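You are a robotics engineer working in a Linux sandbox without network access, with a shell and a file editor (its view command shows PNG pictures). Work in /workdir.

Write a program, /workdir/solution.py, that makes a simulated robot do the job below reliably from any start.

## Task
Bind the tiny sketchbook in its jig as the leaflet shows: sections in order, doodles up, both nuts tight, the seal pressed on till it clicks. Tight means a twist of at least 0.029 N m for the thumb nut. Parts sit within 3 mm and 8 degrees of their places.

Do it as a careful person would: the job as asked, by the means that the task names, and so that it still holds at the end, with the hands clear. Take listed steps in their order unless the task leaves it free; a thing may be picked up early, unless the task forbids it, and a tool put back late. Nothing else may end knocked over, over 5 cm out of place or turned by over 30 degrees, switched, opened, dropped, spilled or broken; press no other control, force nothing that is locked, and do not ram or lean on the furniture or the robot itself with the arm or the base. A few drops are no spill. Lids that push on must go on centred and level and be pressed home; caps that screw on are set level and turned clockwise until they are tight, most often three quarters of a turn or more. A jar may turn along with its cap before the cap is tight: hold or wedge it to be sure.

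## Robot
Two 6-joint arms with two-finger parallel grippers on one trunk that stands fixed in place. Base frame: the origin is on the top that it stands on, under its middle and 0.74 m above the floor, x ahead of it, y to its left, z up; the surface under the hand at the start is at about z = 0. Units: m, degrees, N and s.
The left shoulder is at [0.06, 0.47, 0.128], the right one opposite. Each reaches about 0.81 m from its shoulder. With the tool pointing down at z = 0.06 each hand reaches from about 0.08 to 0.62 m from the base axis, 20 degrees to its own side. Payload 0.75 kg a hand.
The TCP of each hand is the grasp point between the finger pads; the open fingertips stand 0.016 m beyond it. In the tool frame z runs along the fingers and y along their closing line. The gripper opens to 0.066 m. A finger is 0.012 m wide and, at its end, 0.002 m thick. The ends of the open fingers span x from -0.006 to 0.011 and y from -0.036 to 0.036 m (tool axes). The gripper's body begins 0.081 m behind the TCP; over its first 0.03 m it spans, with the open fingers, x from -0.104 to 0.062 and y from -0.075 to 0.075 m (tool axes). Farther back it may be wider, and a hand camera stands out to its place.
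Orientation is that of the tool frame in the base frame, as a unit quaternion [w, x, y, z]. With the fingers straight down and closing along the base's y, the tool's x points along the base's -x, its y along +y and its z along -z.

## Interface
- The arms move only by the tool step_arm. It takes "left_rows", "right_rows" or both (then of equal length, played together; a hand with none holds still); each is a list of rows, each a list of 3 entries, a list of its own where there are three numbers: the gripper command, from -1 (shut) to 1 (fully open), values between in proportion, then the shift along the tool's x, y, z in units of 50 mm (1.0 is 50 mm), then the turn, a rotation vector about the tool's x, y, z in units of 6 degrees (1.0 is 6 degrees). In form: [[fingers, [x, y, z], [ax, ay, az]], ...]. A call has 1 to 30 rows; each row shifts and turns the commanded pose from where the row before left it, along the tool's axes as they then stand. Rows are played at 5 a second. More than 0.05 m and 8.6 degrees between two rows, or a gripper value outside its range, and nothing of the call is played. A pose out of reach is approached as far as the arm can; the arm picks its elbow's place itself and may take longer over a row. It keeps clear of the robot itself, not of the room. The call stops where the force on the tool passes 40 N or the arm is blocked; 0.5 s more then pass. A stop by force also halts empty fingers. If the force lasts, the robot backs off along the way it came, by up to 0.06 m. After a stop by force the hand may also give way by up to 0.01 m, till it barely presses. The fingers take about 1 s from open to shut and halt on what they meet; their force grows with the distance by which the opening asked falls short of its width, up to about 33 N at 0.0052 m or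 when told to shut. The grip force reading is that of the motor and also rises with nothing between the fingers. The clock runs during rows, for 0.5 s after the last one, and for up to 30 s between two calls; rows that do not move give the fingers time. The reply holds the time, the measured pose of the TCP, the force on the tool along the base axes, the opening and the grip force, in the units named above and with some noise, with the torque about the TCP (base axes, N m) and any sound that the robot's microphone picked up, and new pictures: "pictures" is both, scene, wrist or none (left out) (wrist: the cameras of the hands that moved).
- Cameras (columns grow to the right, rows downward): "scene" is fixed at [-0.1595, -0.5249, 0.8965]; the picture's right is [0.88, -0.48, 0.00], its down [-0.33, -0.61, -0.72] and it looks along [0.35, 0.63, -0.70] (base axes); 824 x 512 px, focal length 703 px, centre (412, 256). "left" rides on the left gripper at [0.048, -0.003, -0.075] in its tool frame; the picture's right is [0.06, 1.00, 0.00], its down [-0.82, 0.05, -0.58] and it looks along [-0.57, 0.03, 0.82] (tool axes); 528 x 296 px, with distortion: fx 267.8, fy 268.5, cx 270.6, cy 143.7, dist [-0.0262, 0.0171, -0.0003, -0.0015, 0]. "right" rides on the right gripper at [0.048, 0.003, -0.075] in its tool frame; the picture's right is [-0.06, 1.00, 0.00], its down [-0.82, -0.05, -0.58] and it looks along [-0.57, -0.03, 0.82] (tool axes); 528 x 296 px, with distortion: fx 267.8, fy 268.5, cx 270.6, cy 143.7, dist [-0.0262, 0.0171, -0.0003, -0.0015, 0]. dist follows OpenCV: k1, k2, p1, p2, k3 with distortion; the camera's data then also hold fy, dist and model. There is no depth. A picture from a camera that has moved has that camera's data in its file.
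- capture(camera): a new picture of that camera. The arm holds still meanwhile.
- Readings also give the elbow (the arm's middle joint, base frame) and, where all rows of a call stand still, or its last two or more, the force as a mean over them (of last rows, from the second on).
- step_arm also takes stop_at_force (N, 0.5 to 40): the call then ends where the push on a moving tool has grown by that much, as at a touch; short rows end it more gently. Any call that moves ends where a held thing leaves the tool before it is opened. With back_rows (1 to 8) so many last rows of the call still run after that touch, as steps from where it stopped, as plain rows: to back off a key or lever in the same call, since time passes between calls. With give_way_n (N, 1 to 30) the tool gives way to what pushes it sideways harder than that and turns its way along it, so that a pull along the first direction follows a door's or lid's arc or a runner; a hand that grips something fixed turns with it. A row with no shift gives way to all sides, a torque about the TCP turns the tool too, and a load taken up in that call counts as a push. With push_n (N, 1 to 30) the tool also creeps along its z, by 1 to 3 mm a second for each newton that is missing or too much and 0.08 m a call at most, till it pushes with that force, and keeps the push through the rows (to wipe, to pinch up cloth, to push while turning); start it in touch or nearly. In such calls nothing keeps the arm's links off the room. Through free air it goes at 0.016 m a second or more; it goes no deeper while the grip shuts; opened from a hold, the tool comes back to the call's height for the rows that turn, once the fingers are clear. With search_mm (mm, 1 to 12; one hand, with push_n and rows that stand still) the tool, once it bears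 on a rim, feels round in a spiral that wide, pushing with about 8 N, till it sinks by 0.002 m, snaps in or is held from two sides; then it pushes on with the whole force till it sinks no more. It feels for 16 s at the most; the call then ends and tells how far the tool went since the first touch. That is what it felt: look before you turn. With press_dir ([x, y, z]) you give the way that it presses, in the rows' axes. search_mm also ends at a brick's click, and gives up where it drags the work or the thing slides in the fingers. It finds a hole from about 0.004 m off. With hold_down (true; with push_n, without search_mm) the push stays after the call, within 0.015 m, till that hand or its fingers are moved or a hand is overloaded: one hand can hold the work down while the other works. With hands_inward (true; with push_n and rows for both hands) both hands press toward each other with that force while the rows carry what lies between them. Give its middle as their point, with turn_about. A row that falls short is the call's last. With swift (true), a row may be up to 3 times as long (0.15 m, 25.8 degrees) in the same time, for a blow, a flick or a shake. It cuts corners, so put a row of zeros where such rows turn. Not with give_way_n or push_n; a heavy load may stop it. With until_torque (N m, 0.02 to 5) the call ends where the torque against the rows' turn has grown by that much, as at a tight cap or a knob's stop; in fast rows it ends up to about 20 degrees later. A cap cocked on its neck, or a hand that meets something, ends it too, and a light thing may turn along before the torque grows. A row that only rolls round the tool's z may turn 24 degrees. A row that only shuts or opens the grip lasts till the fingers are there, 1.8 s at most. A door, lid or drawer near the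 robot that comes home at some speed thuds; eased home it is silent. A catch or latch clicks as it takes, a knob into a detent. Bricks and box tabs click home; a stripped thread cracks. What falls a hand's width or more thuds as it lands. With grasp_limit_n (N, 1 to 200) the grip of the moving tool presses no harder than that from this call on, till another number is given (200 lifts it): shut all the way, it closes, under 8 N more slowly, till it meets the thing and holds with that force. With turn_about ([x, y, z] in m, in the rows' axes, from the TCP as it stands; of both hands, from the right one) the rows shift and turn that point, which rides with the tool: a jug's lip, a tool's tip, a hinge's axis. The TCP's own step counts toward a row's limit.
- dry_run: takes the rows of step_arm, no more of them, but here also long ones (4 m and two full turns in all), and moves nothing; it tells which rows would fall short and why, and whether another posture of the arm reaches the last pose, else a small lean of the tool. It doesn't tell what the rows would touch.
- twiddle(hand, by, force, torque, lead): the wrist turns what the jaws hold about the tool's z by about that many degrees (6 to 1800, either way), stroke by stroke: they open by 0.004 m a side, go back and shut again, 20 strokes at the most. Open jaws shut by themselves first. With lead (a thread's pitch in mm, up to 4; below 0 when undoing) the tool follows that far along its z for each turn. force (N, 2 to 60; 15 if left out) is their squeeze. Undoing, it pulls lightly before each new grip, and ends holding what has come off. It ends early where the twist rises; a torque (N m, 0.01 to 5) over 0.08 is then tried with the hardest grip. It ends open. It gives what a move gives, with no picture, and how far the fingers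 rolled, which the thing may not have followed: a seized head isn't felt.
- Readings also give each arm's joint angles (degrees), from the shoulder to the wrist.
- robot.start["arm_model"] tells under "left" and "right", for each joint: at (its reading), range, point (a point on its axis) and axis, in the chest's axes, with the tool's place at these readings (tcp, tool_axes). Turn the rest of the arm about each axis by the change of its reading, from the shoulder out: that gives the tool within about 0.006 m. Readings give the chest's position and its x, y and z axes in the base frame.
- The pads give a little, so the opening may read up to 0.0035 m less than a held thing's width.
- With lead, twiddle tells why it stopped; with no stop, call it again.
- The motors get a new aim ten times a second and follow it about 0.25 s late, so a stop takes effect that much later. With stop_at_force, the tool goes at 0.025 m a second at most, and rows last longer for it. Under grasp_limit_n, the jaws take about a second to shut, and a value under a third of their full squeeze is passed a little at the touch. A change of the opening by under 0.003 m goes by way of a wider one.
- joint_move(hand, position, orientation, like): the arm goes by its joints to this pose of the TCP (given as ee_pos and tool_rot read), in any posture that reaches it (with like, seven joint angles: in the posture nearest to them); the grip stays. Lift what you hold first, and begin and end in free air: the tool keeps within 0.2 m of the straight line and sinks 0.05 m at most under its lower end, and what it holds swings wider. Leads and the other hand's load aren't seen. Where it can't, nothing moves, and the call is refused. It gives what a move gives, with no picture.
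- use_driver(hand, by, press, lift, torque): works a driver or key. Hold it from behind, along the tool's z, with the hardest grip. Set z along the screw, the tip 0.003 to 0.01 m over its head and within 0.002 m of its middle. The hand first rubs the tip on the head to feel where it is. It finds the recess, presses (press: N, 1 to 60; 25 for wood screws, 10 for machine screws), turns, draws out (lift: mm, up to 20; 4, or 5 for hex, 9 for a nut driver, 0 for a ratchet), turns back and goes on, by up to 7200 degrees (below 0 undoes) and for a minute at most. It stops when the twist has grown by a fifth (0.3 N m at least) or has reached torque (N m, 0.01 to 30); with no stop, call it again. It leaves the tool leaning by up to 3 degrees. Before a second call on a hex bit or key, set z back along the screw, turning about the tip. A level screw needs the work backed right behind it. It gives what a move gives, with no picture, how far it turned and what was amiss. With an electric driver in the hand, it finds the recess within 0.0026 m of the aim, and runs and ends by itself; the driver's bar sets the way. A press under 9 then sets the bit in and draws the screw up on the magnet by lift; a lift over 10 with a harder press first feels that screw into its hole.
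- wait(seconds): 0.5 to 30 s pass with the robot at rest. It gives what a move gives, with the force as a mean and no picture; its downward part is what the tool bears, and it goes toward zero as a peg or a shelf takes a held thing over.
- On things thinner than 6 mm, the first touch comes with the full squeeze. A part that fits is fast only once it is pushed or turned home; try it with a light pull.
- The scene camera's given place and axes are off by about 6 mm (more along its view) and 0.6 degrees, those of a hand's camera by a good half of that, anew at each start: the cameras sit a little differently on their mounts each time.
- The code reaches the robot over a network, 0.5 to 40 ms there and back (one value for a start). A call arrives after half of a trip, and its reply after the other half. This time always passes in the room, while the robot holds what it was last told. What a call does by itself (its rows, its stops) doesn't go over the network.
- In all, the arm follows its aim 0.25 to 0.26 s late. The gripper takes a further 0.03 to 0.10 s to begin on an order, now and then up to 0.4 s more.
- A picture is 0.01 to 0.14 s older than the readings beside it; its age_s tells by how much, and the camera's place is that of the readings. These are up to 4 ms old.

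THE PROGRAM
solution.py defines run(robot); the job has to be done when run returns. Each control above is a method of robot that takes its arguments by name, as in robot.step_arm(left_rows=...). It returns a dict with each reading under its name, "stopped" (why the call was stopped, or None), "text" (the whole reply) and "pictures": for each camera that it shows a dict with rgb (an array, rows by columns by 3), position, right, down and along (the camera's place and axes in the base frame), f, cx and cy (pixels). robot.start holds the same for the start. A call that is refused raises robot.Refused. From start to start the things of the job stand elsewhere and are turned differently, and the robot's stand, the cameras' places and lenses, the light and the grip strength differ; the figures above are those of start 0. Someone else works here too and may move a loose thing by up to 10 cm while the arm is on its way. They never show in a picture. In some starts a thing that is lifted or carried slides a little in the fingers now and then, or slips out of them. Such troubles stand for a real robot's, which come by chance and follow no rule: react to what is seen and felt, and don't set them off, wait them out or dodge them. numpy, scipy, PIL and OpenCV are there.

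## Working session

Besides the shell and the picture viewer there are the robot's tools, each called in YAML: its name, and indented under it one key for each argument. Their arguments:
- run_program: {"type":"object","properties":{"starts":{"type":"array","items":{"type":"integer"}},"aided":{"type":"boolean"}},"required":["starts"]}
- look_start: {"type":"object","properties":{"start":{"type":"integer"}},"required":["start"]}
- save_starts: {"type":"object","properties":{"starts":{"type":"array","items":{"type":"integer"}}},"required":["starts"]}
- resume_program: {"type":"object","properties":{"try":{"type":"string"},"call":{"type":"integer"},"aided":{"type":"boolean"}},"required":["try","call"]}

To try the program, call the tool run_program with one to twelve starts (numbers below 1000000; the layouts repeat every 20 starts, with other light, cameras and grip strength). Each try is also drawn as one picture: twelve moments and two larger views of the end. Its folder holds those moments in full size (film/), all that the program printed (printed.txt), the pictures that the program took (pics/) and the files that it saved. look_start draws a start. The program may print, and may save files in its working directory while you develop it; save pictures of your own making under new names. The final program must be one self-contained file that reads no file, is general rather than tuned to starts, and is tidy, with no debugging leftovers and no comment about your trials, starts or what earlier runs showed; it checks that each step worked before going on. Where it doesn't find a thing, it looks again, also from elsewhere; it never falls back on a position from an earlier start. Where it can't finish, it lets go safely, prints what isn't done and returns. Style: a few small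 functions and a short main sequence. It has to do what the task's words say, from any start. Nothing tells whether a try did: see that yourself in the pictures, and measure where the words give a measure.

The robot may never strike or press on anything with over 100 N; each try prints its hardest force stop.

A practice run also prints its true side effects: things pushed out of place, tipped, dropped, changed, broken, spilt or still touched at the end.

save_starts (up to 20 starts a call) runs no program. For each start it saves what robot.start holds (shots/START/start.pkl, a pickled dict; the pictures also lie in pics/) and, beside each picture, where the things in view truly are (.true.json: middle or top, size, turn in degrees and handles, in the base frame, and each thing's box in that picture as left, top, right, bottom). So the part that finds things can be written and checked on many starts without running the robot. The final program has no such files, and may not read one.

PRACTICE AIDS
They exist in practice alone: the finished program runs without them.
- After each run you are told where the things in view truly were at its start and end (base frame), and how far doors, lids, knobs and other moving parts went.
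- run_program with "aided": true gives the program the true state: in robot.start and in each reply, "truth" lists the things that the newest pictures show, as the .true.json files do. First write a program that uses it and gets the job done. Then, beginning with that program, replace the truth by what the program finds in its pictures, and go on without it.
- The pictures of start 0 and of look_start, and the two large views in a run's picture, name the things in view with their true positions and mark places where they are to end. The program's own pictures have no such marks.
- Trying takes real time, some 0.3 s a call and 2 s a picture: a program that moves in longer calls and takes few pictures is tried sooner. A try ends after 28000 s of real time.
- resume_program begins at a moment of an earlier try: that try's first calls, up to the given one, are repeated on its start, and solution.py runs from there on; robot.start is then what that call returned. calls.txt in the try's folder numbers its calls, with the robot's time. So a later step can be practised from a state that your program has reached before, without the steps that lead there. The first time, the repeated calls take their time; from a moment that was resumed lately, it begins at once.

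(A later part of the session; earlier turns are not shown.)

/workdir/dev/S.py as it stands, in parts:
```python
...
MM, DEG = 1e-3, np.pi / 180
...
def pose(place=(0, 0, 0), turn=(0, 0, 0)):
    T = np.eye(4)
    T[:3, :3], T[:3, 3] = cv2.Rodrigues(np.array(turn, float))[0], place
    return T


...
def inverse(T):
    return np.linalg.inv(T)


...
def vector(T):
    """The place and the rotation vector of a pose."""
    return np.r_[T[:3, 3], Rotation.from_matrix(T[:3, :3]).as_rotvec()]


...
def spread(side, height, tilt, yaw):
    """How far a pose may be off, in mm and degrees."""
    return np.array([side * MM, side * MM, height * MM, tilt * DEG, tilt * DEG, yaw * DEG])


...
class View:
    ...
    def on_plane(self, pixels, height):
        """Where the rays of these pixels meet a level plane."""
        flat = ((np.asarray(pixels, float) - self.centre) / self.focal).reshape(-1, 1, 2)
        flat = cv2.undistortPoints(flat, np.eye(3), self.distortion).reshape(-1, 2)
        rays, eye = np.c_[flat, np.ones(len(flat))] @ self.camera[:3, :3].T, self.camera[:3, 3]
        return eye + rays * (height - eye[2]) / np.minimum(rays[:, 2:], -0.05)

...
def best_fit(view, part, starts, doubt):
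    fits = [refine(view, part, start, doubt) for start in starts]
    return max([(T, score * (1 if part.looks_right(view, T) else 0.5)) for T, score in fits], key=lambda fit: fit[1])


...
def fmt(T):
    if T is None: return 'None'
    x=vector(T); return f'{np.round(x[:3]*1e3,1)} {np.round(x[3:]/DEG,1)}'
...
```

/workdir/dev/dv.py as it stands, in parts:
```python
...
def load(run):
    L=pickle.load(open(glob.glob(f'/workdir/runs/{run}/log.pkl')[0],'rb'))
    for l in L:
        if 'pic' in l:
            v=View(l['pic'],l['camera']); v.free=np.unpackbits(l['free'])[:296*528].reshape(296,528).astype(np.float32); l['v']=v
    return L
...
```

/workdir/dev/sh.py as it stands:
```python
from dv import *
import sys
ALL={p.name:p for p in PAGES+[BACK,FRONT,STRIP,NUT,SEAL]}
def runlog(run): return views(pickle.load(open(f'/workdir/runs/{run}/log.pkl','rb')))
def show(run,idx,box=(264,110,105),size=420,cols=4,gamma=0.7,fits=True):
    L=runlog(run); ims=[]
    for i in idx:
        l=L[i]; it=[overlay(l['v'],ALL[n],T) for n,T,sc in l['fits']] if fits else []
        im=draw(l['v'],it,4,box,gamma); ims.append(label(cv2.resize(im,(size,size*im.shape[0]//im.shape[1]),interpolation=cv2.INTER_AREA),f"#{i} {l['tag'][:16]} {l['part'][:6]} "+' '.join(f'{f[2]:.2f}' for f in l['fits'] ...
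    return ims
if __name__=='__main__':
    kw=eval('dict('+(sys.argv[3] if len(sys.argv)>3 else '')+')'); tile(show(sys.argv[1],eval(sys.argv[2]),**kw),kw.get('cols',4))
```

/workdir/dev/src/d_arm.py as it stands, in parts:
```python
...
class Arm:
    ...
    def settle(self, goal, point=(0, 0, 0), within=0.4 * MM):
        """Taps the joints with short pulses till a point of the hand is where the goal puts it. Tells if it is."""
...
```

View /workdir/start0/pics/000_scene.png

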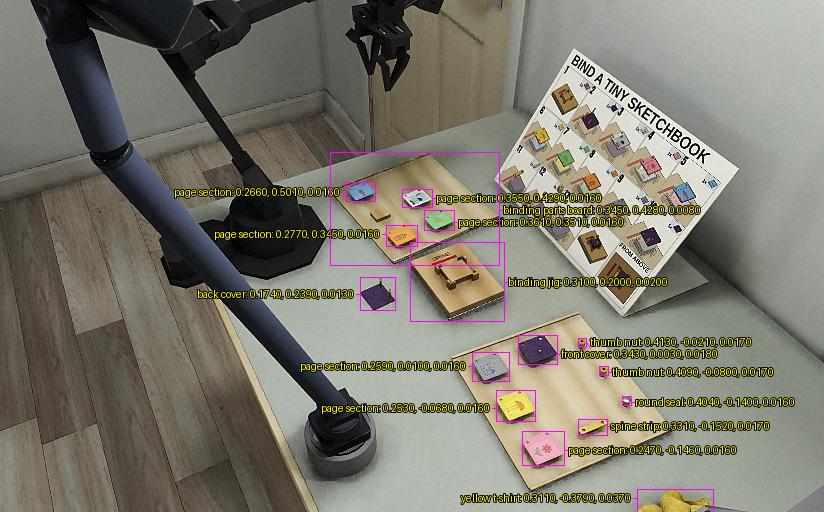

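```bash
cd /workdir; sed -n 1,400p runs/013_start8/log.txt | cut -c1-170 | sed -n 28,140p
```

```text
#11 look right survey/places/locate/fetch back cover t=69
  c28 move l to [200. 510. 200.] [11.8 11.8 89.4] err [-1.8 -0.6 -0.2] [-0.6  0.7 -0.1] F [-2.4 -0.5 -0.2] w 65.9
#12 look left survey/places/locate/fetch back cover t=74
  c30 move l to [200. 370. 200.] [11.8 11.8 89.4] err [-1.9 -1.5 -1.2] [-0.1  0.1  0.1] F [ 4.  -2.   0.4] w 65.9
#13 look left survey/places/locate/fetch back cover t=77
  c32 move l to [200. 230. 200.] [11.8 11.8 89.4] err [-0.5 -0.2 -1.7] [-0.2 -0.5 -0. ] F [ 3.3 -4.5  2.1] w 65.9
#14 look left survey/places/locate/fetch back cover t=80
  c34 move l to [200.  90. 200.] [11.8 11.8 89.4] err [ 0.8 -1.1 -2. ] [-0.1 -0.7  0.3] F [-0.8  1.4 -0.3] w 65.9
#15 look left survey/places/locate/fetch back cover t=83
  c36 move l to [233.8 458.7  51.4] [ -3.6  -7.9 149.8] err [-0.1  2.  -0.5] [0.5 0.2 0.3] F [ 5.1  0.2 -2.7] w 65.9
#16 look left locate/fetch/bring/lay_cover back cover t=98
  spot back cover [232.4 489.3  16.4] [-10.3 -29.7 147.2] score 0.60
  c38 move l to [236.6 465.3  24.1] [ -3.3  -3.7 149.5] err [-0.1  0.9 -0.3] [ 0.2 -0.  -0. ] F [ 5.1  0.7 -3.8] w 18.3
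  c43 settle True err [-0.3 -0.2  0.1] [0.9 0.9 0.3]
  c44 fingers 0 -> 2.5 grip 33.4 z 24.5
  c45 move l to [236.6 465.3  44.1] [ -3.3  -3.7 149.5] err [-0.5  0.   1.9] [0.  0.4 0.2] F [-3.6  0.6 -2.4] w 2.9
  held [ 16.  -18.3  -8.6] [-20.   0.   0.]
  c47 move l to [124.   64.3  39.4] [20.  0.  0.] err [ 3.6 -0.  -1.3] [ 0.6 -0.6  0. ] F [-0.4 10.5 -1.1] w 3.2
  c48 move l to [124.   64.3  14.4] [20.  0.  0.] err [ 3.3 -0.4  0.7] [ 0.2 -0.3  0.1] F [ 0.5 -6.8  5.2] w 3.4
  c49 fingers 15 -> 15.3 grip 0.1 z 14.5
  c50 move l to [127.1  62.6  39.5] [19.8 -0.3 -0. ] err [ 1.9 -1.6 -3. ] [ 0.4  0.1 -0.3] F [-0.3 -0.1 -3.4] w 15.3
  c51 move l to [143.4  66.4  47. ] [ 0.  0. -0.] err [ 1.4  0.8 -3.1] [ 0.3 -0.1  0. ] F [ 0.9 -3.2 -0.8] w 65.9
#17 look left locate/fetch/bring/lay_cover back cover t=131
  spot back cover [142.3  50.4  -0.7] [-0.   0.  -4.1] score 0.77
  c53 move l to [143.3  64.3  11.3] [-0.   0.  -4.1] err [ 1.3 -0.1  1.5] [ 0.1 -0.1  0. ] F [ 0.1 -0.6  0.4] w 50.8
  c54 fingers 0 -> 35.1 grip 9.3 z 12.6
  c55 move l to [143.3  64.3  31.3] [-0.   0.  -4.1] err [ 1.4 -1.   0.5] [ 0.3 -0.1  0. ] F [-0.4 -3.  -2.4] w 35.1
  held [  0.  -14.7 -13.3] [0. 0. 0.]
  c56 move l to [305.7 166.4  71.3] [ 0.   0.  -0.3] err [1.2 1.5 1. ] [ 0.  -0.   0.2] F [-2.9  5.  -2.2] w 35.1
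#18 look left in_hand/bring/lay_cover/go back cover t=143
  fit back cover [307.2 152.7  58.1] [ 0.  -0.5 -0.3] score 0.50
  in hand [  0.3 -15.1 -14.2] [-0.  -0.4 -0.2]
  c58 move l to [305.4 166.9  57.2] [ 0.   0.4 -0.1] err [ 0.5  0.7 -0.4] [ 0.3  0.1 -0.1] F [-3.2  4.6 -3.5] w 35.1
  c62 settle True err [ 0.3 -0.1  0.5] [ 0.3  0.  -0.4]
  c63 move l to [305.4 166.9  50.2] [ 0.   0.4 -0.1] err [ 0.4 -0.2  0. ] [-0.1  0.1  0.1] F [-0.2 -0.6 -3.6] w 35.1
  c64 fingers 47 -> 47.0 grip 0.1 z 50.3
  c65 move l to [306.1 166.7  72.3] [0.1 0.4 0. ] err [ 1.3 -0.9 -0.1] [-0.2 -0.1 -0.2] F [ 0.9 -0.9 -2.4] w 47.0
  c66 move l to [305.6 151.7  68. ] [ 0.   0.  -0.3] err [ 2.  -0.6  0. ] [-0.2  0.   0.1] F [ 3.5 -3.6 -0.9] w 65.9
#19 look left inspect/lay_cover/go/run/<module>  t=155
  fit back cover [306.2 152.6  36. ] [ 0.   0.  -0.4] score 0.50
STATE cover
  c68 move l to [330.6 425.9  49.9] [ 0.  -0.  -0.1] err [-0.8 -0.9 -0.3] [-0.3 -0.1 -0.2] F [ 1.7  0.1 -2.6] w 65.9
#20 look left locate/fetch/bring/thread white section t=165
  spot white section [333.8 427.4  14.9] [ 0.  -0.  -0.4] score 0.83
  c70 move l to [333.7 425.4  12.9] [ 0.  -0.  -0.4] err [ 0.8 -1.6  0.9] [-0.4 -0.2  0.2] F [-0.8 -0.4 -1.2] w 59.8
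  c71 fingers 0 -> 44.5 grip 8.1 z 13.6
  c72 move l to [333.7 425.4  32.9] [ 0.  -0.  -0.4] err [ 3.3 -1.1  2. ] [-0.6 -0.7  0.1] F [ 4.2 -1.1 -0.4] w 44.5
  held [0.  2.5 1.3] [0. 0. 0.]
  c73 move l to [306.2 151.1  70.7] [ 0.   0.  -0.4] err [ 1.   0.4 -0.3] [ 0.1 -0.  -0.1] F [-2.3  2.4 -2.7] w 44.5
#21 look left in_hand/bring/thread/go white section t=178
  fit white section [307.4 154.5  71.5] [-0.2 -0.2 -0.2] score 0.54
  in hand [0.3 3.1 1. ] [-0.2 -0.2  0.3]
  c75 move l to [306.1 150.3  63.5] [-0.  -0.1 -0.7] err [0.8 0.7 0.2] [ 0.1  0.2 -0. ] F [-1.9  1.9 -3.1] w 44.5
  c84 settle True err [-0.1  0.1 -0.1] [ 0.8  0.6 -0.3]
  c85 move l to [305.4 151.2  57.4] [ 1.4  1.1 -1. ] err [-0.2  0.3  0.3] [ 0.1  0.3 -0. ] F [-2.7  3.1 -2. ] w 44.5
#22 look left in_hand/thread/go/run white section t=191
  fit white section [305.8 154.6  59. ] [ 1.3  1.4 -0.9] score 0.67
  in hand [0.3 3.2 1.2] [-0.3  0.1  0.1]
  c87 move l to [305.9 150.6  38.7] [ 0.2  0.2 -0.7] err [ 0.7 -0.2 -0.2] [-0.1  0.2  0.2] F [ 1.  -3.1 -0.4] w 44.3
  c88 fingers 56 -> 56.5 grip 0.1 z 38.7
  c89 move l to [306.4 150.1  62.7] [ 0.3  0.2 -0.6] err [ 1.8 -0.2  0.6] [-0.1 -0.1 -0.1] F [ 5.6 -6.4 -0.8] w 56.5
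  c90 move l to [306.2 152.6  68. ] [ 0.   0.  -0.4] err [ 0.3  1.2 -0.4] [0.2 0.3 0.1] F [-3.1  4.4 -3.5] w 65.9
#23 look left inspect/thread/go/run/<module> white section t=199
  fit white section [307.1 152.7  38.3] [ 0.4 -0.   0.7] score 0.83
STATE white
  c92 move r to [ 257.1 -174.3   45.5] [-0.  -0.  -6.5] err [ 1.3 -2.2 -0.1] [ 0.1 -0.2 -0.2] F [-1.9 -2.6 -2.2] w 65.9
#24 look right locate/fetch/bring/thread pink section t=210
  spot pink section [ 257.7 -174.9   14.6] [  0.   -0.1 173.6] score 0.79
  c95 move r to [ 257.6 -175.9   47.6] [  0.   -0.1 173.6] err [-1.8  0.9  0.3] [-0.   0.1 -0.4] F [ 4.4  7.4 -0.7] w 65.9
#25 look right locate/fetch/bring/thread pink section t=222
  spot pink section [ 257.6 -176.5   14.5] [-0.  -0.  -6.6] score 0.86
  c98 move r to [ 257.7 -175.5   47.5] [-0.  -0.  -6.6] err [ 0.4 -2.5  1.4] [-0.1  0.2 -0.5] F [-3.1 -4.2 -3.5] w 65.9
#26 look right locate/fetch/bring/thread pink section t=234
  spot pink section [ 257.7 -175.    14. ] [ 0.  -0.  -6.8] score 0.83
  c100 move r to [ 257.5 -177.    12. ] [ 0.  -0.  -6.8] err [ 2.8 -1.2  0.8] [-0.  -0.4 -0.6] F [-0.5 -0.9 -2.8] w 59.0
  c101 fingers 0 -> 44.3 grip 8.0 z 12.9
  c102 move r to [ 257.5 -177.    32. ] [ 0.  -0.  -6.8] err [3.  0.4 0.6] [-0.  -0.3 -0.5] F [5.2 8.  0. ] w 44.3
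  held [0.  3.6 1.1] [0. 0. 0.]
  c103 move l to [280.  337.5 110. ] [ 0.   0.  -0.3] err [ 0.6 -1.   2.8] [-0.8 -0.4 -0. ] F [-4.4  2.2 -1.3] w 65.9
  c104 move r to [142.5  47.5  23.9] [ 0.  0. 45.] err [ 1.4 -4.7 -4.4] [-0.6  0.4 -0.4] F [ -2.5 -13.1  -2.4] w 44.3
  c105 move r to [142.5  47.5  -0.5] [ 0.  0. 45.] err [ 3.7 -4.2  1.1] [-0.1 -0.2 -0.7] F [0.4 0.6 3. ] w 44.3
  c106 fingers 56 -> 56.5 grip 0.0 z 0.7
  c107 move r to [148.   47.2  25.7] [-0.1 -0.2 44.6] err [ 2.  -4.  -6.6] [-0.5  0.5 -0.4] F [-0.1  1.7 -3.7] w 56.5
  c108 move r to [ 280.  -239.6  110. ] [ 0.   0.  44.3] err [-0.  -0.7  4.5] [ 0.2 -0.7 -0.1] F [-4.7 -5.3 -3.1] w 56.5
  c109 move l to [144.9  50.4  33. ] [ 0.   0.  44.3] err [ 0.7 -0.8 -0.3] [ 0.2 -0.4 -0.2] F [-0.1  0.  -0.6] w 65.9
#27 look left locate/fetch/bring/thread pink section t=263
  c111 move l to [280.  115.7 110. ] [ 0.   0.  44.1] err [ 2.3  1.7 -3.8] [ 0.7 -0.2 -0.1] F [-1.7  3.7 -3.4] w 65.9
  c112 move r to [ 257.1 -174.3   45.5] [-0.  -0.  -6.5] err [ 1.6 -1.2  0.5] [-0.  -0.  -0.5] F [-1.1 -3.  -2.4] w 65.9
#28 look right locate/fetch/bring/thread pink section t=273
  c114 move l to [280. 295. 110.] [ 0.  0. 44.] err [-0.2 -1.8  1.5] [-0.7 -0.  -0.2] F [ 4.1 -2.   1.1] w 65.9
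  c115 move r to [200.   5. 200.] [11.8 11.8 89.4] err [ 2.  -2.5 -0.8] [-0.2  0.1 -0. ] F [2.8 6.2 3.2] w 65.9
#29 look right survey/places/locate/fetch pink section t=284
  c117 move r to [ 200. -135.  200.] [11.8 11.8 89.4] err [ 0.8 -0.8 -1.2] [-0.  -0.4 -0.4] F [2.4 4.9 0.4] w 65.9
#30 look right survey/places/locate/fetch pink section t=288
  c119 move l to [170. 575. 200.] [11.8 11.8 89.4] err [-3.3 -0.  -1.1] [-0.4  0.6 -0.1] F [-3.  -3.3 -1.2] w 65.9
#31 look left survey/places/locate/fetch pink section t=293
  c121 move l to [170. 435. 200.] [11.8 11.8 89.4] err [-0.4  1.3 -1.8] [-0.1  0.2  0.1] F [-4.3  1.1 -3.3] w 65.9
#32 look left survey/places/locate/fetch pink section t=296
  c123 move l to [170. 295. 200.] [11.8 11.8 89.4] err [-0.3 -1.1 -0.2] [-0.3 -0.1  0.3] F [ 1.4 -2.8 -1.3] w 65.9
#33 look left survey/places/locate/fetch pink section t=300
  c125 move l to [170. 155. 200.] [11.8 11.8 89.4] err [-2.2 -1.2 -2. ] [-0.  -0.2 -0.1] F [ 2.3 -6.5  0.1] w 65.9
#34 look left survey/places/locate/fetch pink section t=303
  c127 move r to [ 280.  -190.9  110. ] [ 0.   0.  89.6] err [-1.   1.9 -0.6] [ 0.1  0.2 -0.2] F [-2.6 -1.8 -4.6] w 65.9
  c128 move l to [176.2  99.1  32.9] [-0.  -0.  44.4] err [ 2.8  1.3 -1.8] [ 0.5 -0.5 -0.2] F [-2.4  4.6 -4.5] w 65.9
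#35 look left locate/fetch/bring/thread pink section t=312
  spot pink section [178.1  98.4  -0.1] [ 0.1  0.  44.2] score 0.88
  c130 move l to [179.5  97.   -2.1] [ 0.1  0.  44.2] err [ 2.  -0.3  3. ] [-0.1 -0.2 -0.3] F [-2.5  8.1  1.2] w 59.8
  c131 fingers 0 -> 44.5 grip 8.6 z 0.9
  c132 move l to [179.5  97.   17.9] [ 0.1  0.  44.2] err [ 1.9 -1.3  0.4] [ 0.1 -0.4 -0. ] F [ 0.3 -3.5 -1.2] w 44.5
  held [ 0.   3.7 -1. ] [0. 0. 0.]
  c133 move l to [306.1 149.9  73. ] [ 0.   0.  -0.4] err [ 0.5  1.6 -0.9] [ 0.2  0.  -0. ] F [-1.1  1.7 -3.3] w 44.5
#36 look left in_hand/bring/thread/go pink section t=324
  fit pink section [307.  155.3  71.2] [ 0.4  0.2 -0.4] score 0.66
```

```bash
cd /workdir && python -c "
import pickle,numpy as np
np.set_printoptions(precision=2,suppress=True,linewidth=200)
for r in ('013_start8','013_start1'):
  S=pickle.load(open(f'runs/{r}/settle.pkl','rb'))
  print(r,[len(s) for s in S])
  for s in S[1:4]:
    if len(s):
      print('bias',s[0,18:])
      for x in s: print(x[:6],x[6:12],x[12:18])
"

```

```text
013_start8 [5, 4, 9, 6, 1, 8, 4]
bias [-0.14 -0.61 -0.08  0.28 -0.06 -0.25]
[ 0.12  0.   -0.05  0.   -0.   -0.  ] [ 0.38  0.   -0.75  0.   -0.   -0.  ] [ 0.08  0.11 -0.63 -0.16  0.18  0.07]
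[ 0.13 -0.06  0.45  0.   -0.   -0.  ] [ 0.41 -0.75  1.13  0.   -0.   -0.  ] [-0.01 -0.13  0.5   0.02 -0.15 -0.02]
[ 0.14  0.    0.06  0.   -0.   -0.  ] [ 0.44  0.    0.71  0.   -0.   -0.  ] [-0.03  0.02  0.14  0.01 -0.05 -0.19]
[ 0.16 -0.05 -0.05  0.   -0.   -0.  ] [ 0.49 -0.7  -0.6   0.   -0.   -0.  ] [ 0.13  0.02 -0.24 -0.    0.22  0.12]
bias [-0.14 -0.56 -0.17  0.28 -0.05 -0.25]
[ 0.15  0.05 -0.03  0.   -0.   -0.  ] [ 0.5   0.89 -0.46  0.   -0.   -0.  ] [ 0.    0.01 -0.22  0.    0.21 -0.  ]
[ 0.15  0.15  0.04  0.   -0.   -0.  ] [ 0.53  1.1   0.64  0.   -0.   -0.  ] [ 0.17  0.1  -0.05 -0.1   0.19 -0.03]
[-0.    0.15 -0.05  0.   -0.   -0.  ] [-0.    1.13 -0.4   0.   -0.   -0.  ] [-0.08 -0.03 -0.08  0.12 -0.02 -0.13]
[ 0.05  0.17  0.05  0.   -0.   -0.  ] [ 0.41  1.25  0.73  0.   -0.   -0.  ] [ 0.03  0.24  0.12 -0.09 -0.01 -0.09]
[ 0.06 -0.07 -0.07  0.   -0.    0.51] [ 0.43 -0.82 -0.42  0.   -0.    1.  ] [-0.   -0.02 -0.22 -0.03  0.01  0.34]
[ 0.07 -0.04  0.14  0.   -0.   -0.  ] [ 0.47 -0.82  0.77  0.   -0.   -0.  ] [-0.07  0.06 -0.08  0.02  0.13 -0.07]
[ 0.13 -0.04  0.12  0.   -0.   -0.  ] [ 0.56 -0.93  0.83  0.   -0.   -0.  ] [ 0.04 -0.09 -0.05 -0.11  0.27  0.09]
[ 0.14  0.2  -0.03  0.   -0.   -0.  ] [ 0.6   1.23 -0.38  0.   -0.   -0.  ] [ 0.04  0.27 -0.15  0.02 -0.01 -0.2 ]
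[ 0.09 -0.07  0.12  0.   -0.    0.46] [ 0.57 -0.92  0.91  0.   -0.    1.01] [ 0.02  0.01 -0.01  0.15  0.22  0.03]
bias [-0.12 -0.48 -0.09  0.1  -0.16 -0.09]
[ 0.04  0.08 -0.13 -0.    0.    0.  ] [ 0.55  1.07 -0.48 -0.    0.    0.  ] [ 0.04  0.27 -0.43  0.02  0.27 -0.13]
[-0.   -0.05  0.1  -0.    0.    0.  ] [-0.   -1.01  0.96 -0.    0.    0.  ] [-0.08 -0.09  0.27  0.02 -0.07 -0.  ]
[ 0.07  0.   -0.12 -0.    0.    0.  ] [ 0.58  0.   -0.47 -0.    0.    0.  ] [ 0.1   0.05 -0.26 -0.01  0.09 -0.14]
[-0.03  0.    0.07 -0.    0.    0.  ] [-0.34  0.    0.83 -0.    0.    0.  ] [-0.28 -0.05  0.16  0.01 -0.11 -0.29]
[ 0.25  0.    0.   -0.    0.    0.  ] [ 0.74  0.    0.   -0.    0.    0.  ] [ 0.18  0.01 -0.16  0.    0.15 -0.31]
[ 0.07  0.06  0.05 -0.    0.    0.66] [ 0.58  0.94  0.75 -0.    0.    1.26] [ 0.16  0.16 -0.09 -0.11  0.18  0.7 ]
013_start1 [8, 13, 4, 3]
bias [-0.31 -0.31 -0.07  0.42 -0.12 -0.39]
[ 0.35 -0.18  0.25  0.   -0.    0.  ] [ 0.82 -1.57  1.15  0.   -0.    0.  ] [ 0.16 -0.11  0.17 -0.12 -0.04  0.04]
[ 0.25 -0.08  0.11  0.   -0.    0.  ] [ 0.75 -1.52  1.06  0.   -0.    0.  ] [ 0.09 -0.18  0.29 -0.11  0.02 -0.02]
[ 0.21  0.11 -0.2   0.   -0.    0.  ] [ 0.73  1.09 -0.6   0.   -0.    0.  ] [ 0.28  0.36 -0.33 -0.16 -0.24  0.02]
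[-0.   -0.37  0.31  0.   -0.    0.  ] [-0.   -1.74  1.15  0.   -0.    0.  ] [-0.05 -0.13  0.13 -0.   -0.   -0.05]
[ 0.05 -0.24  0.18  0.   -0.    0.  ] [ 0.54 -1.72  1.1   0.   -0.    0.  ] [ 0.02 -0.07  0.11 -0.25 -0.01 -0.04]
[ 0.15 -0.17  0.08  0.   -0.    0.56] [ 0.65 -1.75  1.04  0.   -0.    1.15] [ 0.06 -0.24  0.26 -0.14 -0.11  0.6 ]
[ 0.16 -0.   -0.1   0.   -0.    0.  ] [ 0.69 -0.   -0.45  0.   -0.    0.  ] [ 0.22 -0.03 -0.19 -0.3  -0.09  0.01]
[ 0.08 -0.    0.16  0.   -0.    0.  ] [ 0.58 -0.    1.02  0.   -0.    0.  ] [-0.05  0.01 -0.04  0.02  0.14 -0.22]
[ 0.13  0.06  0.1   0.   -0.    0.54] [ 0.65  0.89  1.03  0.   -0.    1.11] [ 0.07  0.26  0.16 -0.22 -0.15  0.65]
[ 0.16 -0.26  0.05  0.   -0.    0.  ] [ 0.7  -1.8   0.94  0.   -0.    0.  ] [ 0.11 -0.22  0.06 -0.16 -0.05  0.01]
[ 0.13 -0.06  0.03  0.   -0.    0.  ] [ 0.67 -1.63  0.91  0.   -0.    0.  ] [ 0.11 -0.07  0.01 -0.29 -0.13  0.06]
[ 0.15 -0.05  0.11  0.   -0.    0.41] [ 0.69 -1.6   1.01  0.   -0.    0.91] [ 0.14  0.02 -0.08 -0.12  0.09  0.35]
[ 0.07 -0.    0.13  0.   -0.    0.  ] [ 0.61 -0.    1.1   0.   -0.    0.  ] [ 0.19  0.02  0.12 -0.23  0.01  0.2 ]
bias [-0.3  -0.42 -0.05  0.42  0.12 -0.32]
[ 0.13 -0.16  0.29  0.   -0.   -0.  ] [ 0.61 -1.82  1.27  0.   -0.   -0.  ] [ 0.01 -0.16  0.36 -0.02 -0.32  0.02]
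[ 0.13 -0.16  0.16  0.   -0.   -0.  ] [ 0.64 -1.82  1.1   0.   -0.   -0.  ] [ 0.04 -0.3   0.33 -0.14 -0.12  0.1 ]
[ 0.15  0.08 -0.08  0.   -0.   -0.  ] [ 0.69  0.8  -0.43  0.   -0.   -0.  ] [ 0.09  0.01  0.   -0.02 -0.13  0.1 ]
[ 0.07 -0.   -0.    0.   -0.   -0.  ] [ 0.61 -0.   -0.    0.   -0.   -0.  ] [ 0.08  0.   -0.03 -0.    0.02  0.08]
bias [-0.3  -0.43 -0.1   0.42  0.1  -0.32]
[ 0.15 -0.29  0.13  0.   -0.   -0.  ] [ 0.68 -1.87  0.97  0.   -0.   -0.  ] [ 0.08 -0.4   0.28 -0.17 -0.21 -0.02]
[ 0.15  0.   -0.    0.   -0.   -0.  ] [ 0.69  0.   -0.    0.   -0.   -0.  ] [ 0.04  0.11 -0.16 -0.24  0.08  0.3 ]
[ 0.23 -0.05  0.1   0.   -0.   -0.  ] [ 0.77 -1.56  0.85  0.   -0.   -0.  ] [ 0.29 -0.04  0.06 -0.12 -0.    0.09]
```

```bash
cd /workdir && cut -c1-150 runs/013_start1/log.txt | sed -n 36,75p; cd dev && python sh.py 013_start1 "[17,18,20,21,22]" "size=400,cols=3"; cp ../tmp/a.png ../tmp/b.png; python sh.py 013_start8 "[18,19,21,22,23,36]" "size=400,cols=3"
```

```text
#15 look left survey/places/locate/fetch back cover t=83
  c37 move l to [427.  217.8  46.8] [  0.1   0.  -52.2] err [-0.7  1.  -1. ] [-0.2  0.3  0.2] F [ 1.9 -1.5  0.3] w 66.1
#16 look left locate/fetch/bring/lay_cover back cover t=100
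  spot back cover [413.2 207.4  -1. ] [  0.   -0.1 -52. ] score 0.87
  c39 move l to [424.2 216.   11. ] [  0.   -0.1 -52. ] err [ 0.1  1.8 -0.3] [-0.1  0.1  0.3] F [ 5.2 -2.7 -0.6] w 50.1
  c40 fingers 0 -> 35.3 grip 8.5 z 10.7
  c41 move l to [424.2 216.   31. ] [  0.   -0.1 -52. ] err [ 1.8  1.5 -1.6] [-0.2  0.1 -0.1] F [ 7.7 -4.3 -0.2] w 35.3
  held [  0.  -15.7 -11.7] [0. 0. 0.]
  c42 move l to [310.9 164.   69.7] [ 0.   0.  -0.1] err [ 0.4  1.5 -1.1] [ 0.3  0.2 -0. ] F [-1.3  3.1 -2. ] w 35.3
#17 look left in_hand/bring/lay_cover/go back cover t=112
  fit back cover [311.1 149.3  56.8] [ 0.7  0.1 -0. ] score 0.54
  in hand [ -0.2 -16.2 -11.8] [ 0.4 -0.1  0.1]
  c44 move l to [311.1 164.6  54.7] [-0.4  0.1 -0.2] err [-0.   1.5 -2.1] [0.3 0.2 0.2] F [-1.1  1.4 -1.8] w 35.3
  c52 settle True err [0.5 0.4 0.3] [-0.2 -0.2 -0.4]
  c53 move l to [311.1 164.6  47.7] [-0.4  0.1 -0.2] err [ 1.7 -1.   2. ] [-0.3 -0.3  0.1] F [-0.5 -0.1  0.5] w 35.3
  c54 fingers 47 -> 47.3 grip 0.0 z 49.7
  c55 move l to [313.2 163.8  71.7] [-0.6 -0.4 -0.1] err [ 1.4  0.1 -0.4] [0.2 0.  0.2] F [ 0.7 -0.6  0. ] w 47.3
  c56 move l to [310.9 148.3  68. ] [ 0.   0.  -0.1] err [1.7 0.6 0.3] [ 0.1 -0.1  0.2] F [-0.9  3.  -1.7] w 66.1
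#18 look left inspect/lay_cover/go/run/<module>  t=127
  fit back cover [313.5 148.   36. ] [ 0.   0.  -2.8] score 0.33
STATE cover
  c58 move l to [372.8 390.6  49.1] [ 0.  -0.   1.3] err [ 1.  -0.5  1.5] [-0.5 -0.2  0.1] F [3.4 0.1 0.2] w 66.1
#19 look left locate/fetch/bring/thread white section t=137
  spot white section [373.6 388.   14.3] [0.  0.  1.4] score 0.96
  c60 move l to [373.6 386.   12.3] [0.  0.  1.4] err [ 0.7 -0.3  0.1] [-0.5 -0.   0.2] F [ 1.2  0.2 -1.5] w 59.4
  c61 fingers 0 -> 44.5 grip 8.6 z 12.5
  c62 move l to [373.6 386.   32.3] [0.  0.  1.4] err [ 0.7 -1.   1.6] [-0.7 -0.   0.4] F [ 2.5 -1.  -0.2] w 44.5
  held [0.  2.3 1.8] [0. 0. 0.]
  c63 move l to [313.4 146.7  70.2] [ 0.   0.  -2.8] err [ 1.2  1.7 -1.4] [0.4 0.1 0.2] F [ 0.1  1.3 -1.4] w 44.5
#20 look left in_hand/bring/thread/go white section t=149
  fit white section [315.  151.   70.7] [ 0.   0.3 -2.2] score 0.66
  in hand [0.  2.7 1.9] [-0.3  0.3  0.3]
  c65 move l to [313.6 146.   62.6] [-0.  -0.6 -3.1] err [ 2.7  0.7 -0.1] [ 0.  -0.1  0.4] F [ 3.9 -3.7  1.7] w 44.5
  c78 settle True err [ 0.  -0.  -0.4] [ 1.  -1.7 -0.2]
  c79 move l to [313.  146.8  56.2] [ 1.6 -1.8 -3.3] err [ 1.1 -0.9  0.4] [-0.1  0.1 -0.1] F [-3.8  3.8 -1.3] w 44.5
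#21 look left in_hand/thread/go/run white section t=165
  fit white section [314.5 148.9  57.5] [ 3.6 -3.5 -5.2] score 0.45
  in hand [0.  3.1 0.8] [ 2.1 -1.6 -1.9]
  c81 move l to [313.4 146.3  38.7] [ 0.3 -0.3 -3.1] err [ 2.7 -3.   4.3] [-0.8 -0.6  0.3] F [ 2.4 -4.1  4.7] w 44.5
  c82 fingers 56 -> 56.6 grip 0.0 z 42.4
```

View /workdir/tmp/b.png

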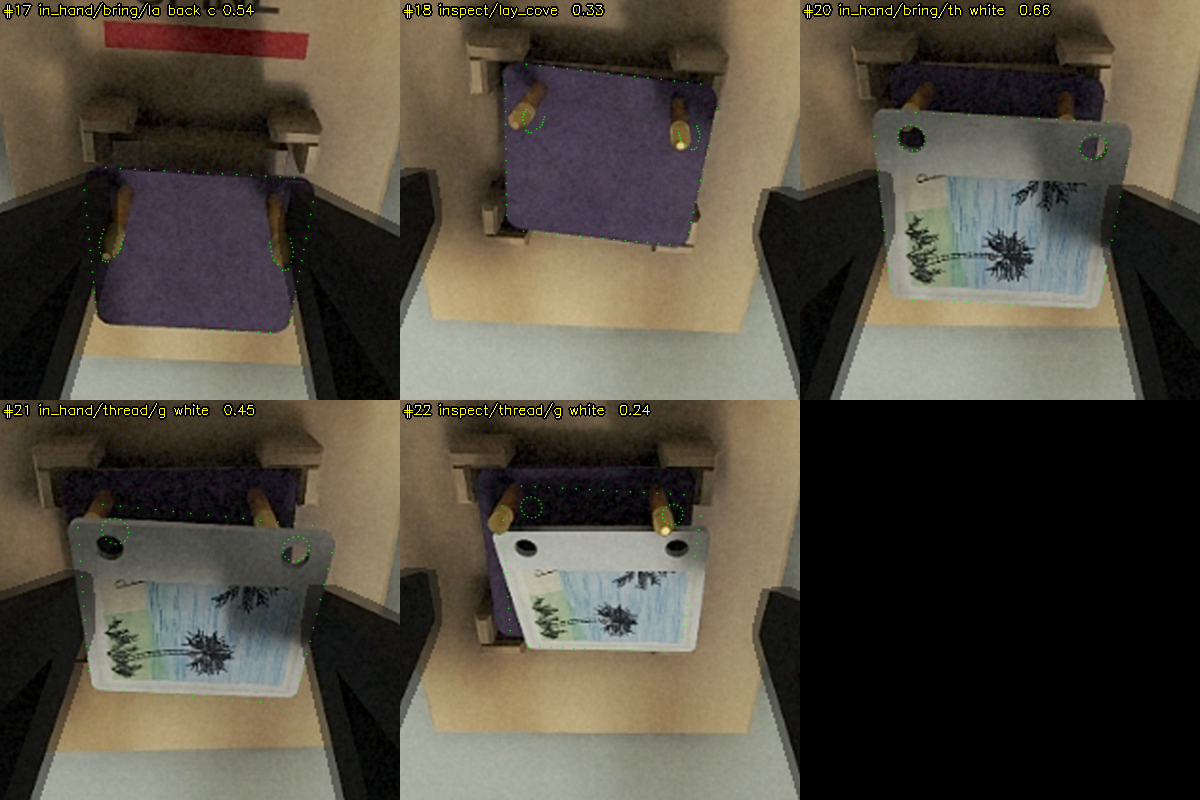

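View /workdir/tmp/a.png

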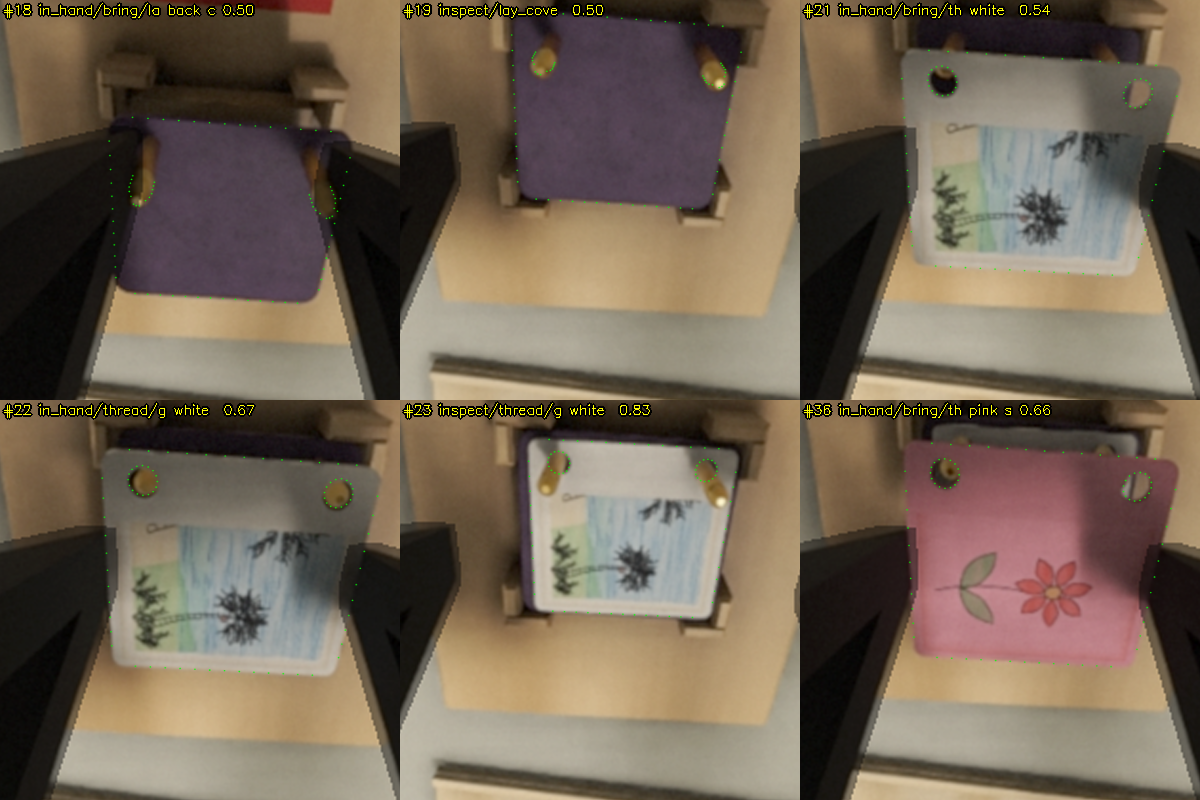

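```bash
cd /workdir/dev && cat > t20.py <<'E'
from sh import *
import time
for run in ('013_start1','013_start8','011_start0','011_start1'):
    L=runlog(run)
    for i,l in enumerate(L):
        if 'in_hand' in l['tag'] and l['fits']:
            p=ALL[l['fits'][0][0]]; T=l['fits'][0][1]; out=[]
            if 'bring' in l['tag']: base=inverse(l['hand'])@T
            T0=l['hand']@base
            for pitch in (0,8,16,-8):
                F,s=best_fit(l['v'],p,[T0@pose(turn=(pitch*DEG,0,0))],spread(3,2,4,3))
                d=vector(inverse(T0)@F); out.append(f'{s:.2f} p{d[3]/DEG:5.1f} r{d[4]/DEG:4.1f} y{d[1]/MM:4.1f} z{d[2]/MM:4.1f}')
            print(run[2:],i,p.name[:5],'B' if 'bring' in l['tag'] else 'D',' | '.join(out))
E
python t20.py
```

```text
3_start1 17 back  B 0.56 p -0.4 r-0.8 y-1.0 z-1.2 | 0.56 p  2.3 r 0.2 y 0.8 z 1.6 | 0.58 p  3.5 r-0.4 y 1.7 z 3.0 | 0.53 p -1.0 r-0.4 y-1.1 z-1.5
3_start1 20 white B 0.75 p -0.4 r-0.0 y-0.1 z-0.3 | 0.65 p  0.3 r 0.4 y 0.1 z 0.1 | 0.53 p  8.5 r 0.1 y-0.8 z 1.0 | 0.63 p -1.2 r 0.2 y-0.2 z-0.4
3_start1 21 white D 0.65 p  7.6 r 0.5 y 0.1 z-0.5 | 0.61 p  7.9 r 0.6 y 0.1 z-0.4 | 0.82 p 10.0 r 0.6 y-0.1 z 0.2 | 0.36 p -3.4 r 1.6 y-1.3 z 0.5
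3_start1 25 pink  B 0.71 p -0.0 r 0.0 y 0.0 z-0.0 | 0.74 p  0.1 r 0.1 y 0.0 z 0.0 | 0.46 p  8.3 r 0.0 y-1.6 z 0.7 | 0.71 p -0.2 r 0.1 y 0.0 z-0.0
3_start1 26 pink  D 0.62 p  4.5 r 1.0 y 0.4 z-0.0 | 0.61 p  5.2 r 2.1 y 0.3 z 0.2 | 0.66 p  5.4 r 1.6 y 0.3 z 0.1 | 0.61 p  4.2 r 0.9 y 0.3 z-0.2
3_start1 29 blue  B 0.73 p -0.1 r-0.0 y-0.1 z-0.1 | 0.72 p  0.4 r-0.2 y 0.0 z 0.1 | 0.53 p  2.3 r 2.5 y 0.2 z 0.1 | 0.68 p -1.0 r-0.1 y-0.3 z-0.6
3_start1 30 blue  D 0.63 p  5.8 r 0.5 y 0.3 z 0.7 | 0.63 p  5.9 r 0.4 y 0.4 z 0.7 | 0.62 p  7.1 r 0.6 y-0.1 z 0.6 | 0.54 p -2.8 r 0.1 y-0.4 z 2.5
3_start8 18 back  B 0.53 p  0.1 r 0.3 y 0.2 z 0.3 | 0.55 p  1.2 r 0.3 y 0.5 z 1.0 | 0.22 p  6.9 r-2.8 y 1.7 z 2.2 | 0.50 p -2.5 r 0.0 y-0.6 z-1.5
3_start8 21 white B 0.50 p -0.0 r-0.0 y-0.0 z-0.0 | 0.61 p  0.2 r 0.4 y 0.0 z 0.1 | 0.33 p  7.6 r 0.7 y 1.1 z 0.7 | 0.66 p -1.4 r-0.2 y-0.3 z-0.8
3_start8 22 white D 0.69 p -0.1 r 0.5 y 0.1 z 0.1 | 0.68 p  0.3 r 0.7 y 0.1 z 0.2 | 0.68 p  1.1 r 2.1 y 0.1 z 0.3 | 0.67 p -0.7 r 0.1 y-0.1 z-0.2
3_start8 36 pink  B 0.73 p -0.3 r 0.0 y-0.0 z-0.1 | 0.67 p  0.2 r 0.3 y 0.0 z 0.1 | 0.60 p  5.7 r 1.4 y 1.0 z 1.3 | 0.61 p -1.6 r-0.4 y-0.3 z-0.7
3_start8 37 pink  D 0.67 p  0.6 r 0.9 y 0.2 z 0.4 | 0.67 p  1.4 r 1.7 y 0.3 z 0.5 | 0.52 p  7.9 r 3.2 y 1.5 z 1.7 | 0.67 p  0.4 r 1.1 y 0.2 z 0.4
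3_start8 40 blue  B 0.65 p  0.1 r-0.9 y 0.0 z 0.1 | 0.70 p  0.8 r-0.5 y 0.1 z 0.4 | 0.31 p 11.7 r 2.0 y 1.3 z-1.1 | 0.68 p -0.6 r-1.1 y-0.0 z-0.1
3_start8 41 blue  D 0.75 p  0.4 r-0.5 y 0.2 z 0.6 | 0.64 p  0.9 r-0.2 y 0.3 z 0.8 | 0.53 p  7.4 r 2.4 y 0.9 z-0.4 | 0.77 p  0.2 r-0.5 y 0.2 z 0.6
3_start8 45 yello B 0.62 p -0.3 r-0.2 y-0.1 z-0.2 | 0.64 p  1.0 r 0.4 y 0.0 z 0.3 | 0.38 p  8.1 r 0.7 y 1.2 z 1.0 | 0.69 p -0.6 r 0.1 y-0.1 z-0.3
3_start8 46 yello D 0.79 p  0.9 r 0.6 y 0.1 z 0.5 | 0.77 p  1.2 r 0.7 y 0.1 z 0.6 | 0.68 p  1.8 r 0.9 y 0.1 z 0.7 | 0.48 p -2.7 r-0.1 y-0.6 z-1.5
3_start8 49 green B 0.69 p -0.6 r-0.3 y-0.0 z-0.2 | 0.69 p  0.1 r 0.1 y 0.1 z 0.0 | 0.34 p 11.3 r 4.7 y 1.8 z 0.7 | 0.69 p -0.7 r-0.2 y-0.0 z-0.2
3_start8 50 green D 0.78 p  0.3 r-0.1 y 0.2 z 0.3 | 0.76 p  0.6 r-0.2 y 0.2 z 0.4 | 0.76 p  0.9 r-0.1 y 0.2 z 0.5 | 0.67 p -0.2 r-0.2 y 0.1 z 0.3
1_start0 24 back  D 0.29 p -0.1 r 1.0 y 0.3 z-1.5 | 0.21 p  6.4 r 1.3 y-1.0 z 0.5 | 0.17 p 17.6 r-0.1 y 0.2 z-0.4 | 0.39 p-11.4 r-1.3 y-4.1 z 2.4
1_start0 25 back  D 0.28 p -3.0 r 0.1 y-1.7 z-1.0 | 0.35 p  7.4 r 0.3 y-0.2 z-0.0 | 0.17 p 17.5 r-0.7 y 0.2 z-0.2 | 0.38 p-10.2 r-0.8 y-4.1 z 2.5
1_start0 28 white D 0.74 p -0.0 r-0.0 y-0.4 z-0.3 | 0.82 p  0.4 r 0.1 y-0.4 z-0.2 | 0.55 p 12.2 r 1.2 y 2.2 z 2.2 | 0.70 p -1.0 r 0.1 y-0.5 z-0.7
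1_start0 29 white D 0.85 p  0.0 r-0.2 y-0.3 z-0.2 | 0.87 p  0.2 r-0.1 y-0.3 z-0.1 | 0.59 p  8.6 r 1.2 y 0.6 z-1.5 | 0.84 p -0.1 r-0.3 y-0.3 z-0.2
1_start0 30 white D 0.71 p  0.2 r-0.1 y-0.3 z-0.2 | 0.68 p  0.8 r 0.2 y-0.3 z-0.0 | 0.49 p 10.1 r-0.9 y 1.2 z 0.1 | 0.63 p  0.0 r-0.2 y-0.3 z-0.3
1_start0 34 pink  D 0.72 p -0.1 r 0.4 y-0.1 z-1.7 | 0.68 p  0.4 r 0.8 y-0.0 z-1.5 | 0.61 p  5.0 r-0.6 y 1.5 z 2.2 | 0.69 p -1.3 r-0.2 y-0.4 z-2.5
1_start0 35 pink  D 0.75 p  0.5 r 0.0 y-0.2 z-1.6 | 0.77 p  0.8 r-0.0 y-0.3 z-1.6 | 0.57 p  4.2 r-0.0 y 1.1 z 1.4 | 0.76 p  0.4 r 0.1 y-0.2 z-1.7
1_start0 36 pink  D 0.69 p  3.4 r 0.3 y 0.1 z-1.2 | 0.64 p  3.8 r 0.1 y 0.2 z-1.0 | 0.60 p  5.1 r-0.3 y 0.2 z-0.6 | 0.50 p -2.1 r 1.7 y 1.6 z-0.7
1_start0 39 blue  D 0.74 p  0.9 r 0.7 y 1.8 z-1.1 | 0.77 p  1.2 r 0.6 y 1.8 z-1.0 | 0.34 p 15.8 r 1.6 y-1.3 z 0.1 | 0.76 p -0.1 r 0.3 y 1.6 z-1.6
1_start0 40 blue  D 0.77 p  1.2 r 0.5 y 1.8 z-0.9 | 0.83 p  1.4 r 0.5 y 1.7 z-1.0 | 0.33 p 16.8 r-0.0 y-1.0 z 1.2 | 0.74 p  0.9 r 0.4 y 1.8 z-1.0
1_start0 41 blue  D 0.80 p  2.9 r-0.2 y 1.6 z-1.0 | 0.82 p  3.0 r-0.1 y 1.6 z-0.9 | 0.48 p 16.4 r-0.5 y-1.5 z-0.0 | 0.48 p -0.7 r 0.0 y 1.3 z-0.5
1_start1 17 back  D 0.54 p -5.1 r-0.9 y-3.9 z 1.6 | 0.23 p  8.1 r-1.3 y-0.1 z-0.3 | 0.22 p 17.2 r 1.6 y-0.8 z-1.1 | 0.26 p -9.7 r-2.1 y-2.3 z 2.0
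1_start1 18 back  D 0.28 p -1.0 r-0.2 y-0.4 z-0.4 | 0.28 p  7.1 r-0.2 y 0.4 z 0.9 | 0.23 p 15.7 r 0.5 y-1.3 z-1.8 | 0.46 p -8.0 r-1.1 y-0.2 z 0.9
1_start1 21 white D 0.65 p -0.4 r-0.8 y-0.2 z 0.9 | 0.75 p  0.0 r 0.6 y-0.3 z 1.1 | 0.50 p  7.1 r-1.4 y 0.1 z-0.8 | 0.65 p -1.0 r-0.6 y-0.4 z 0.5
1_start1 22 white D 0.48 p -0.3 r-1.0 y-0.1 z 1.1 | 0.60 p  0.9 r-0.9 y-0.5 z 0.9 | 0.65 p  0.8 r-0.6 y-0.5 z 0.9 | 0.61 p -0.3 r-1.1 y-0.1 z 1.1
1_start1 23 white D 0.64 p  2.7 r-0.7 y 0.1 z 1.3 | 0.64 p  3.0 r-0.9 y 0.2 z 1.5 | 0.62 p  4.1 r-0.9 y-0.3 z 1.3 | 0.66 p -6.2 r-1.0 y 1.0 z-0.3
1_start1 27 pink  D 0.68 p  0.2 r 0.2 y 2.1 z-1.3 | 0.60 p  9.2 r 0.6 y-0.7 z-1.7 | 0.52 p 14.3 r 0.3 y-0.9 z 0.2 | 0.72 p -0.1 r 0.1 y 2.0 z-1.4
1_start1 28 pink  D 0.65 p  4.8 r 0.1 y 2.2 z-1.2 | 0.63 p  5.3 r-0.1 y 2.4 z-0.8 | 0.57 p 17.9 r 0.3 y-0.3 z 0.9 | 0.51 p -4.3 r-1.1 y 1.5 z 0.8
1_start1 29 pink  D 0.76 p  3.9 r-0.2 y 2.4 z-0.8 | 0.72 p  4.2 r-0.4 y 2.5 z-0.7 | 0.56 p 15.7 r 1.2 y 1.2 z 2.2 | 0.70 p  3.8 r-0.1 y 2.4 z-0.9
1_start1 32 blue  D 0.78 p -0.3 r 0.2 y 1.7 z 0.4 | 0.64 p  0.4 r 0.8 y 1.9 z 0.8 | 0.64 p 11.3 r-0.6 y-0.2 z 2.2 | 0.74 p -0.9 r-0.3 y 1.8 z 0.3
1_start1 33 blue  D 0.69 p  0.7 r-0.1 y 1.6 z 0.6 | 0.63 p  0.9 r-0.3 y 1.6 z 0.7 | 0.52 p 10.4 r 0.3 y-1.3 z 0.5 | 0.67 p  0.5 r-0.3 y 1.6 z 0.6
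1_start1 34 blue  D 0.72 p  0.1 r-0.5 y 2.1 z 1.0 | 0.79 p  0.5 r-0.5 y 2.1 z 1.1 | 0.52 p 12.8 r 0.1 y-0.6 z 2.3 | 0.50 p -1.0 r-0.1 y 1.7 z 0.2
```

```bash
cd /workdir/dev && python sh.py 013_start8 "[24,25,26]" "size=400,cols=3,box=(264,120,120)"; python - <<'E'
from sh import *
L=runlog('013_start8')
for i in (10,12,13): v=L[i]['v']; print(fmt(L[i]['hand']), v.on_plane([v.centre,[264,0],[264,200]],0.013))
E
tail -12 ../runs/013_start8/log.txt | cut -c1-330
```

```text
[230.3 -59.6 200.3] [11.7 11.6 89.3] [[ 0.312 -0.068  0.013]
 [ 0.165 -0.065  0.013]
 [ 0.387 -0.08   0.013]]
[200.6 508.2 199.7] [10.7 11.8 89.5] [[0.286 0.511 0.013]
 [0.144 0.496 0.013]
 [0.361 0.508 0.013]]
[200.6 368.5 198.6] [11.8 11.8 89.5] [[0.284 0.373 0.013]
 [0.142 0.359 0.013]
 [0.357 0.371 0.013]]
#51 look left inspect/thread/go/run/<module> green section t=485
  fit green section [305.5 153.5  44.6] [ 0.  -0.2 -0.5] score 0.75
STATE green
  c219 move l to [249.8 348.   48.9] [-0.  -0.  -0.9] err [-0.7 -0.3  1.3] [-0.2 -0.2  0.1] F [-0.4 -1.3 -1.4] w 65.9
#52 look left locate/fetch/bring/thread orange section t=494
  spot orange section [250.5 349.1  14.4] [ 0.  -0.  -0.5] score 0.77
  c221 move l to [250.5 347.1  12.4] [ 0.  -0.  -0.5] err [-0.9 -0.6 -0.2] [-0.2 -0.1  0.4] F [ 2.5 -0.2 -5.7] w 59.6
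  c222 fingers 0 -> 44.3 grip 9.4 z 12.5
  c223 move l to [250.5 347.1  32.4] [ 0.  -0.  -0.5] err [ 0.9 -2.5  3.2] [-0.6 -0.5  0.2] F [ 1.3 -1.6  0.7] w 44.3
  held [0.  2.8 1.9] [0. 0. 0.]
  STOP left time: 503.7 | left_ee_pos: [0.3036, 0.2295, 0.1155] | left_tool_rot: [0.011, 0.724, 0.69, 0.006] | left_wrist_force: [6.7, -6.4, 0.2] | left_wrist_torque: [0.07, 0.25, 0.04] | left_grip_width: 0.0332 | left_grip_force: 0.0 | left_joint angles: [45.1, 0.0, 0.0, 112.0, -0.8, 66.7, -47.4] | left_elbow: [0.102, 0.428, 
  SOUND heard thud
```

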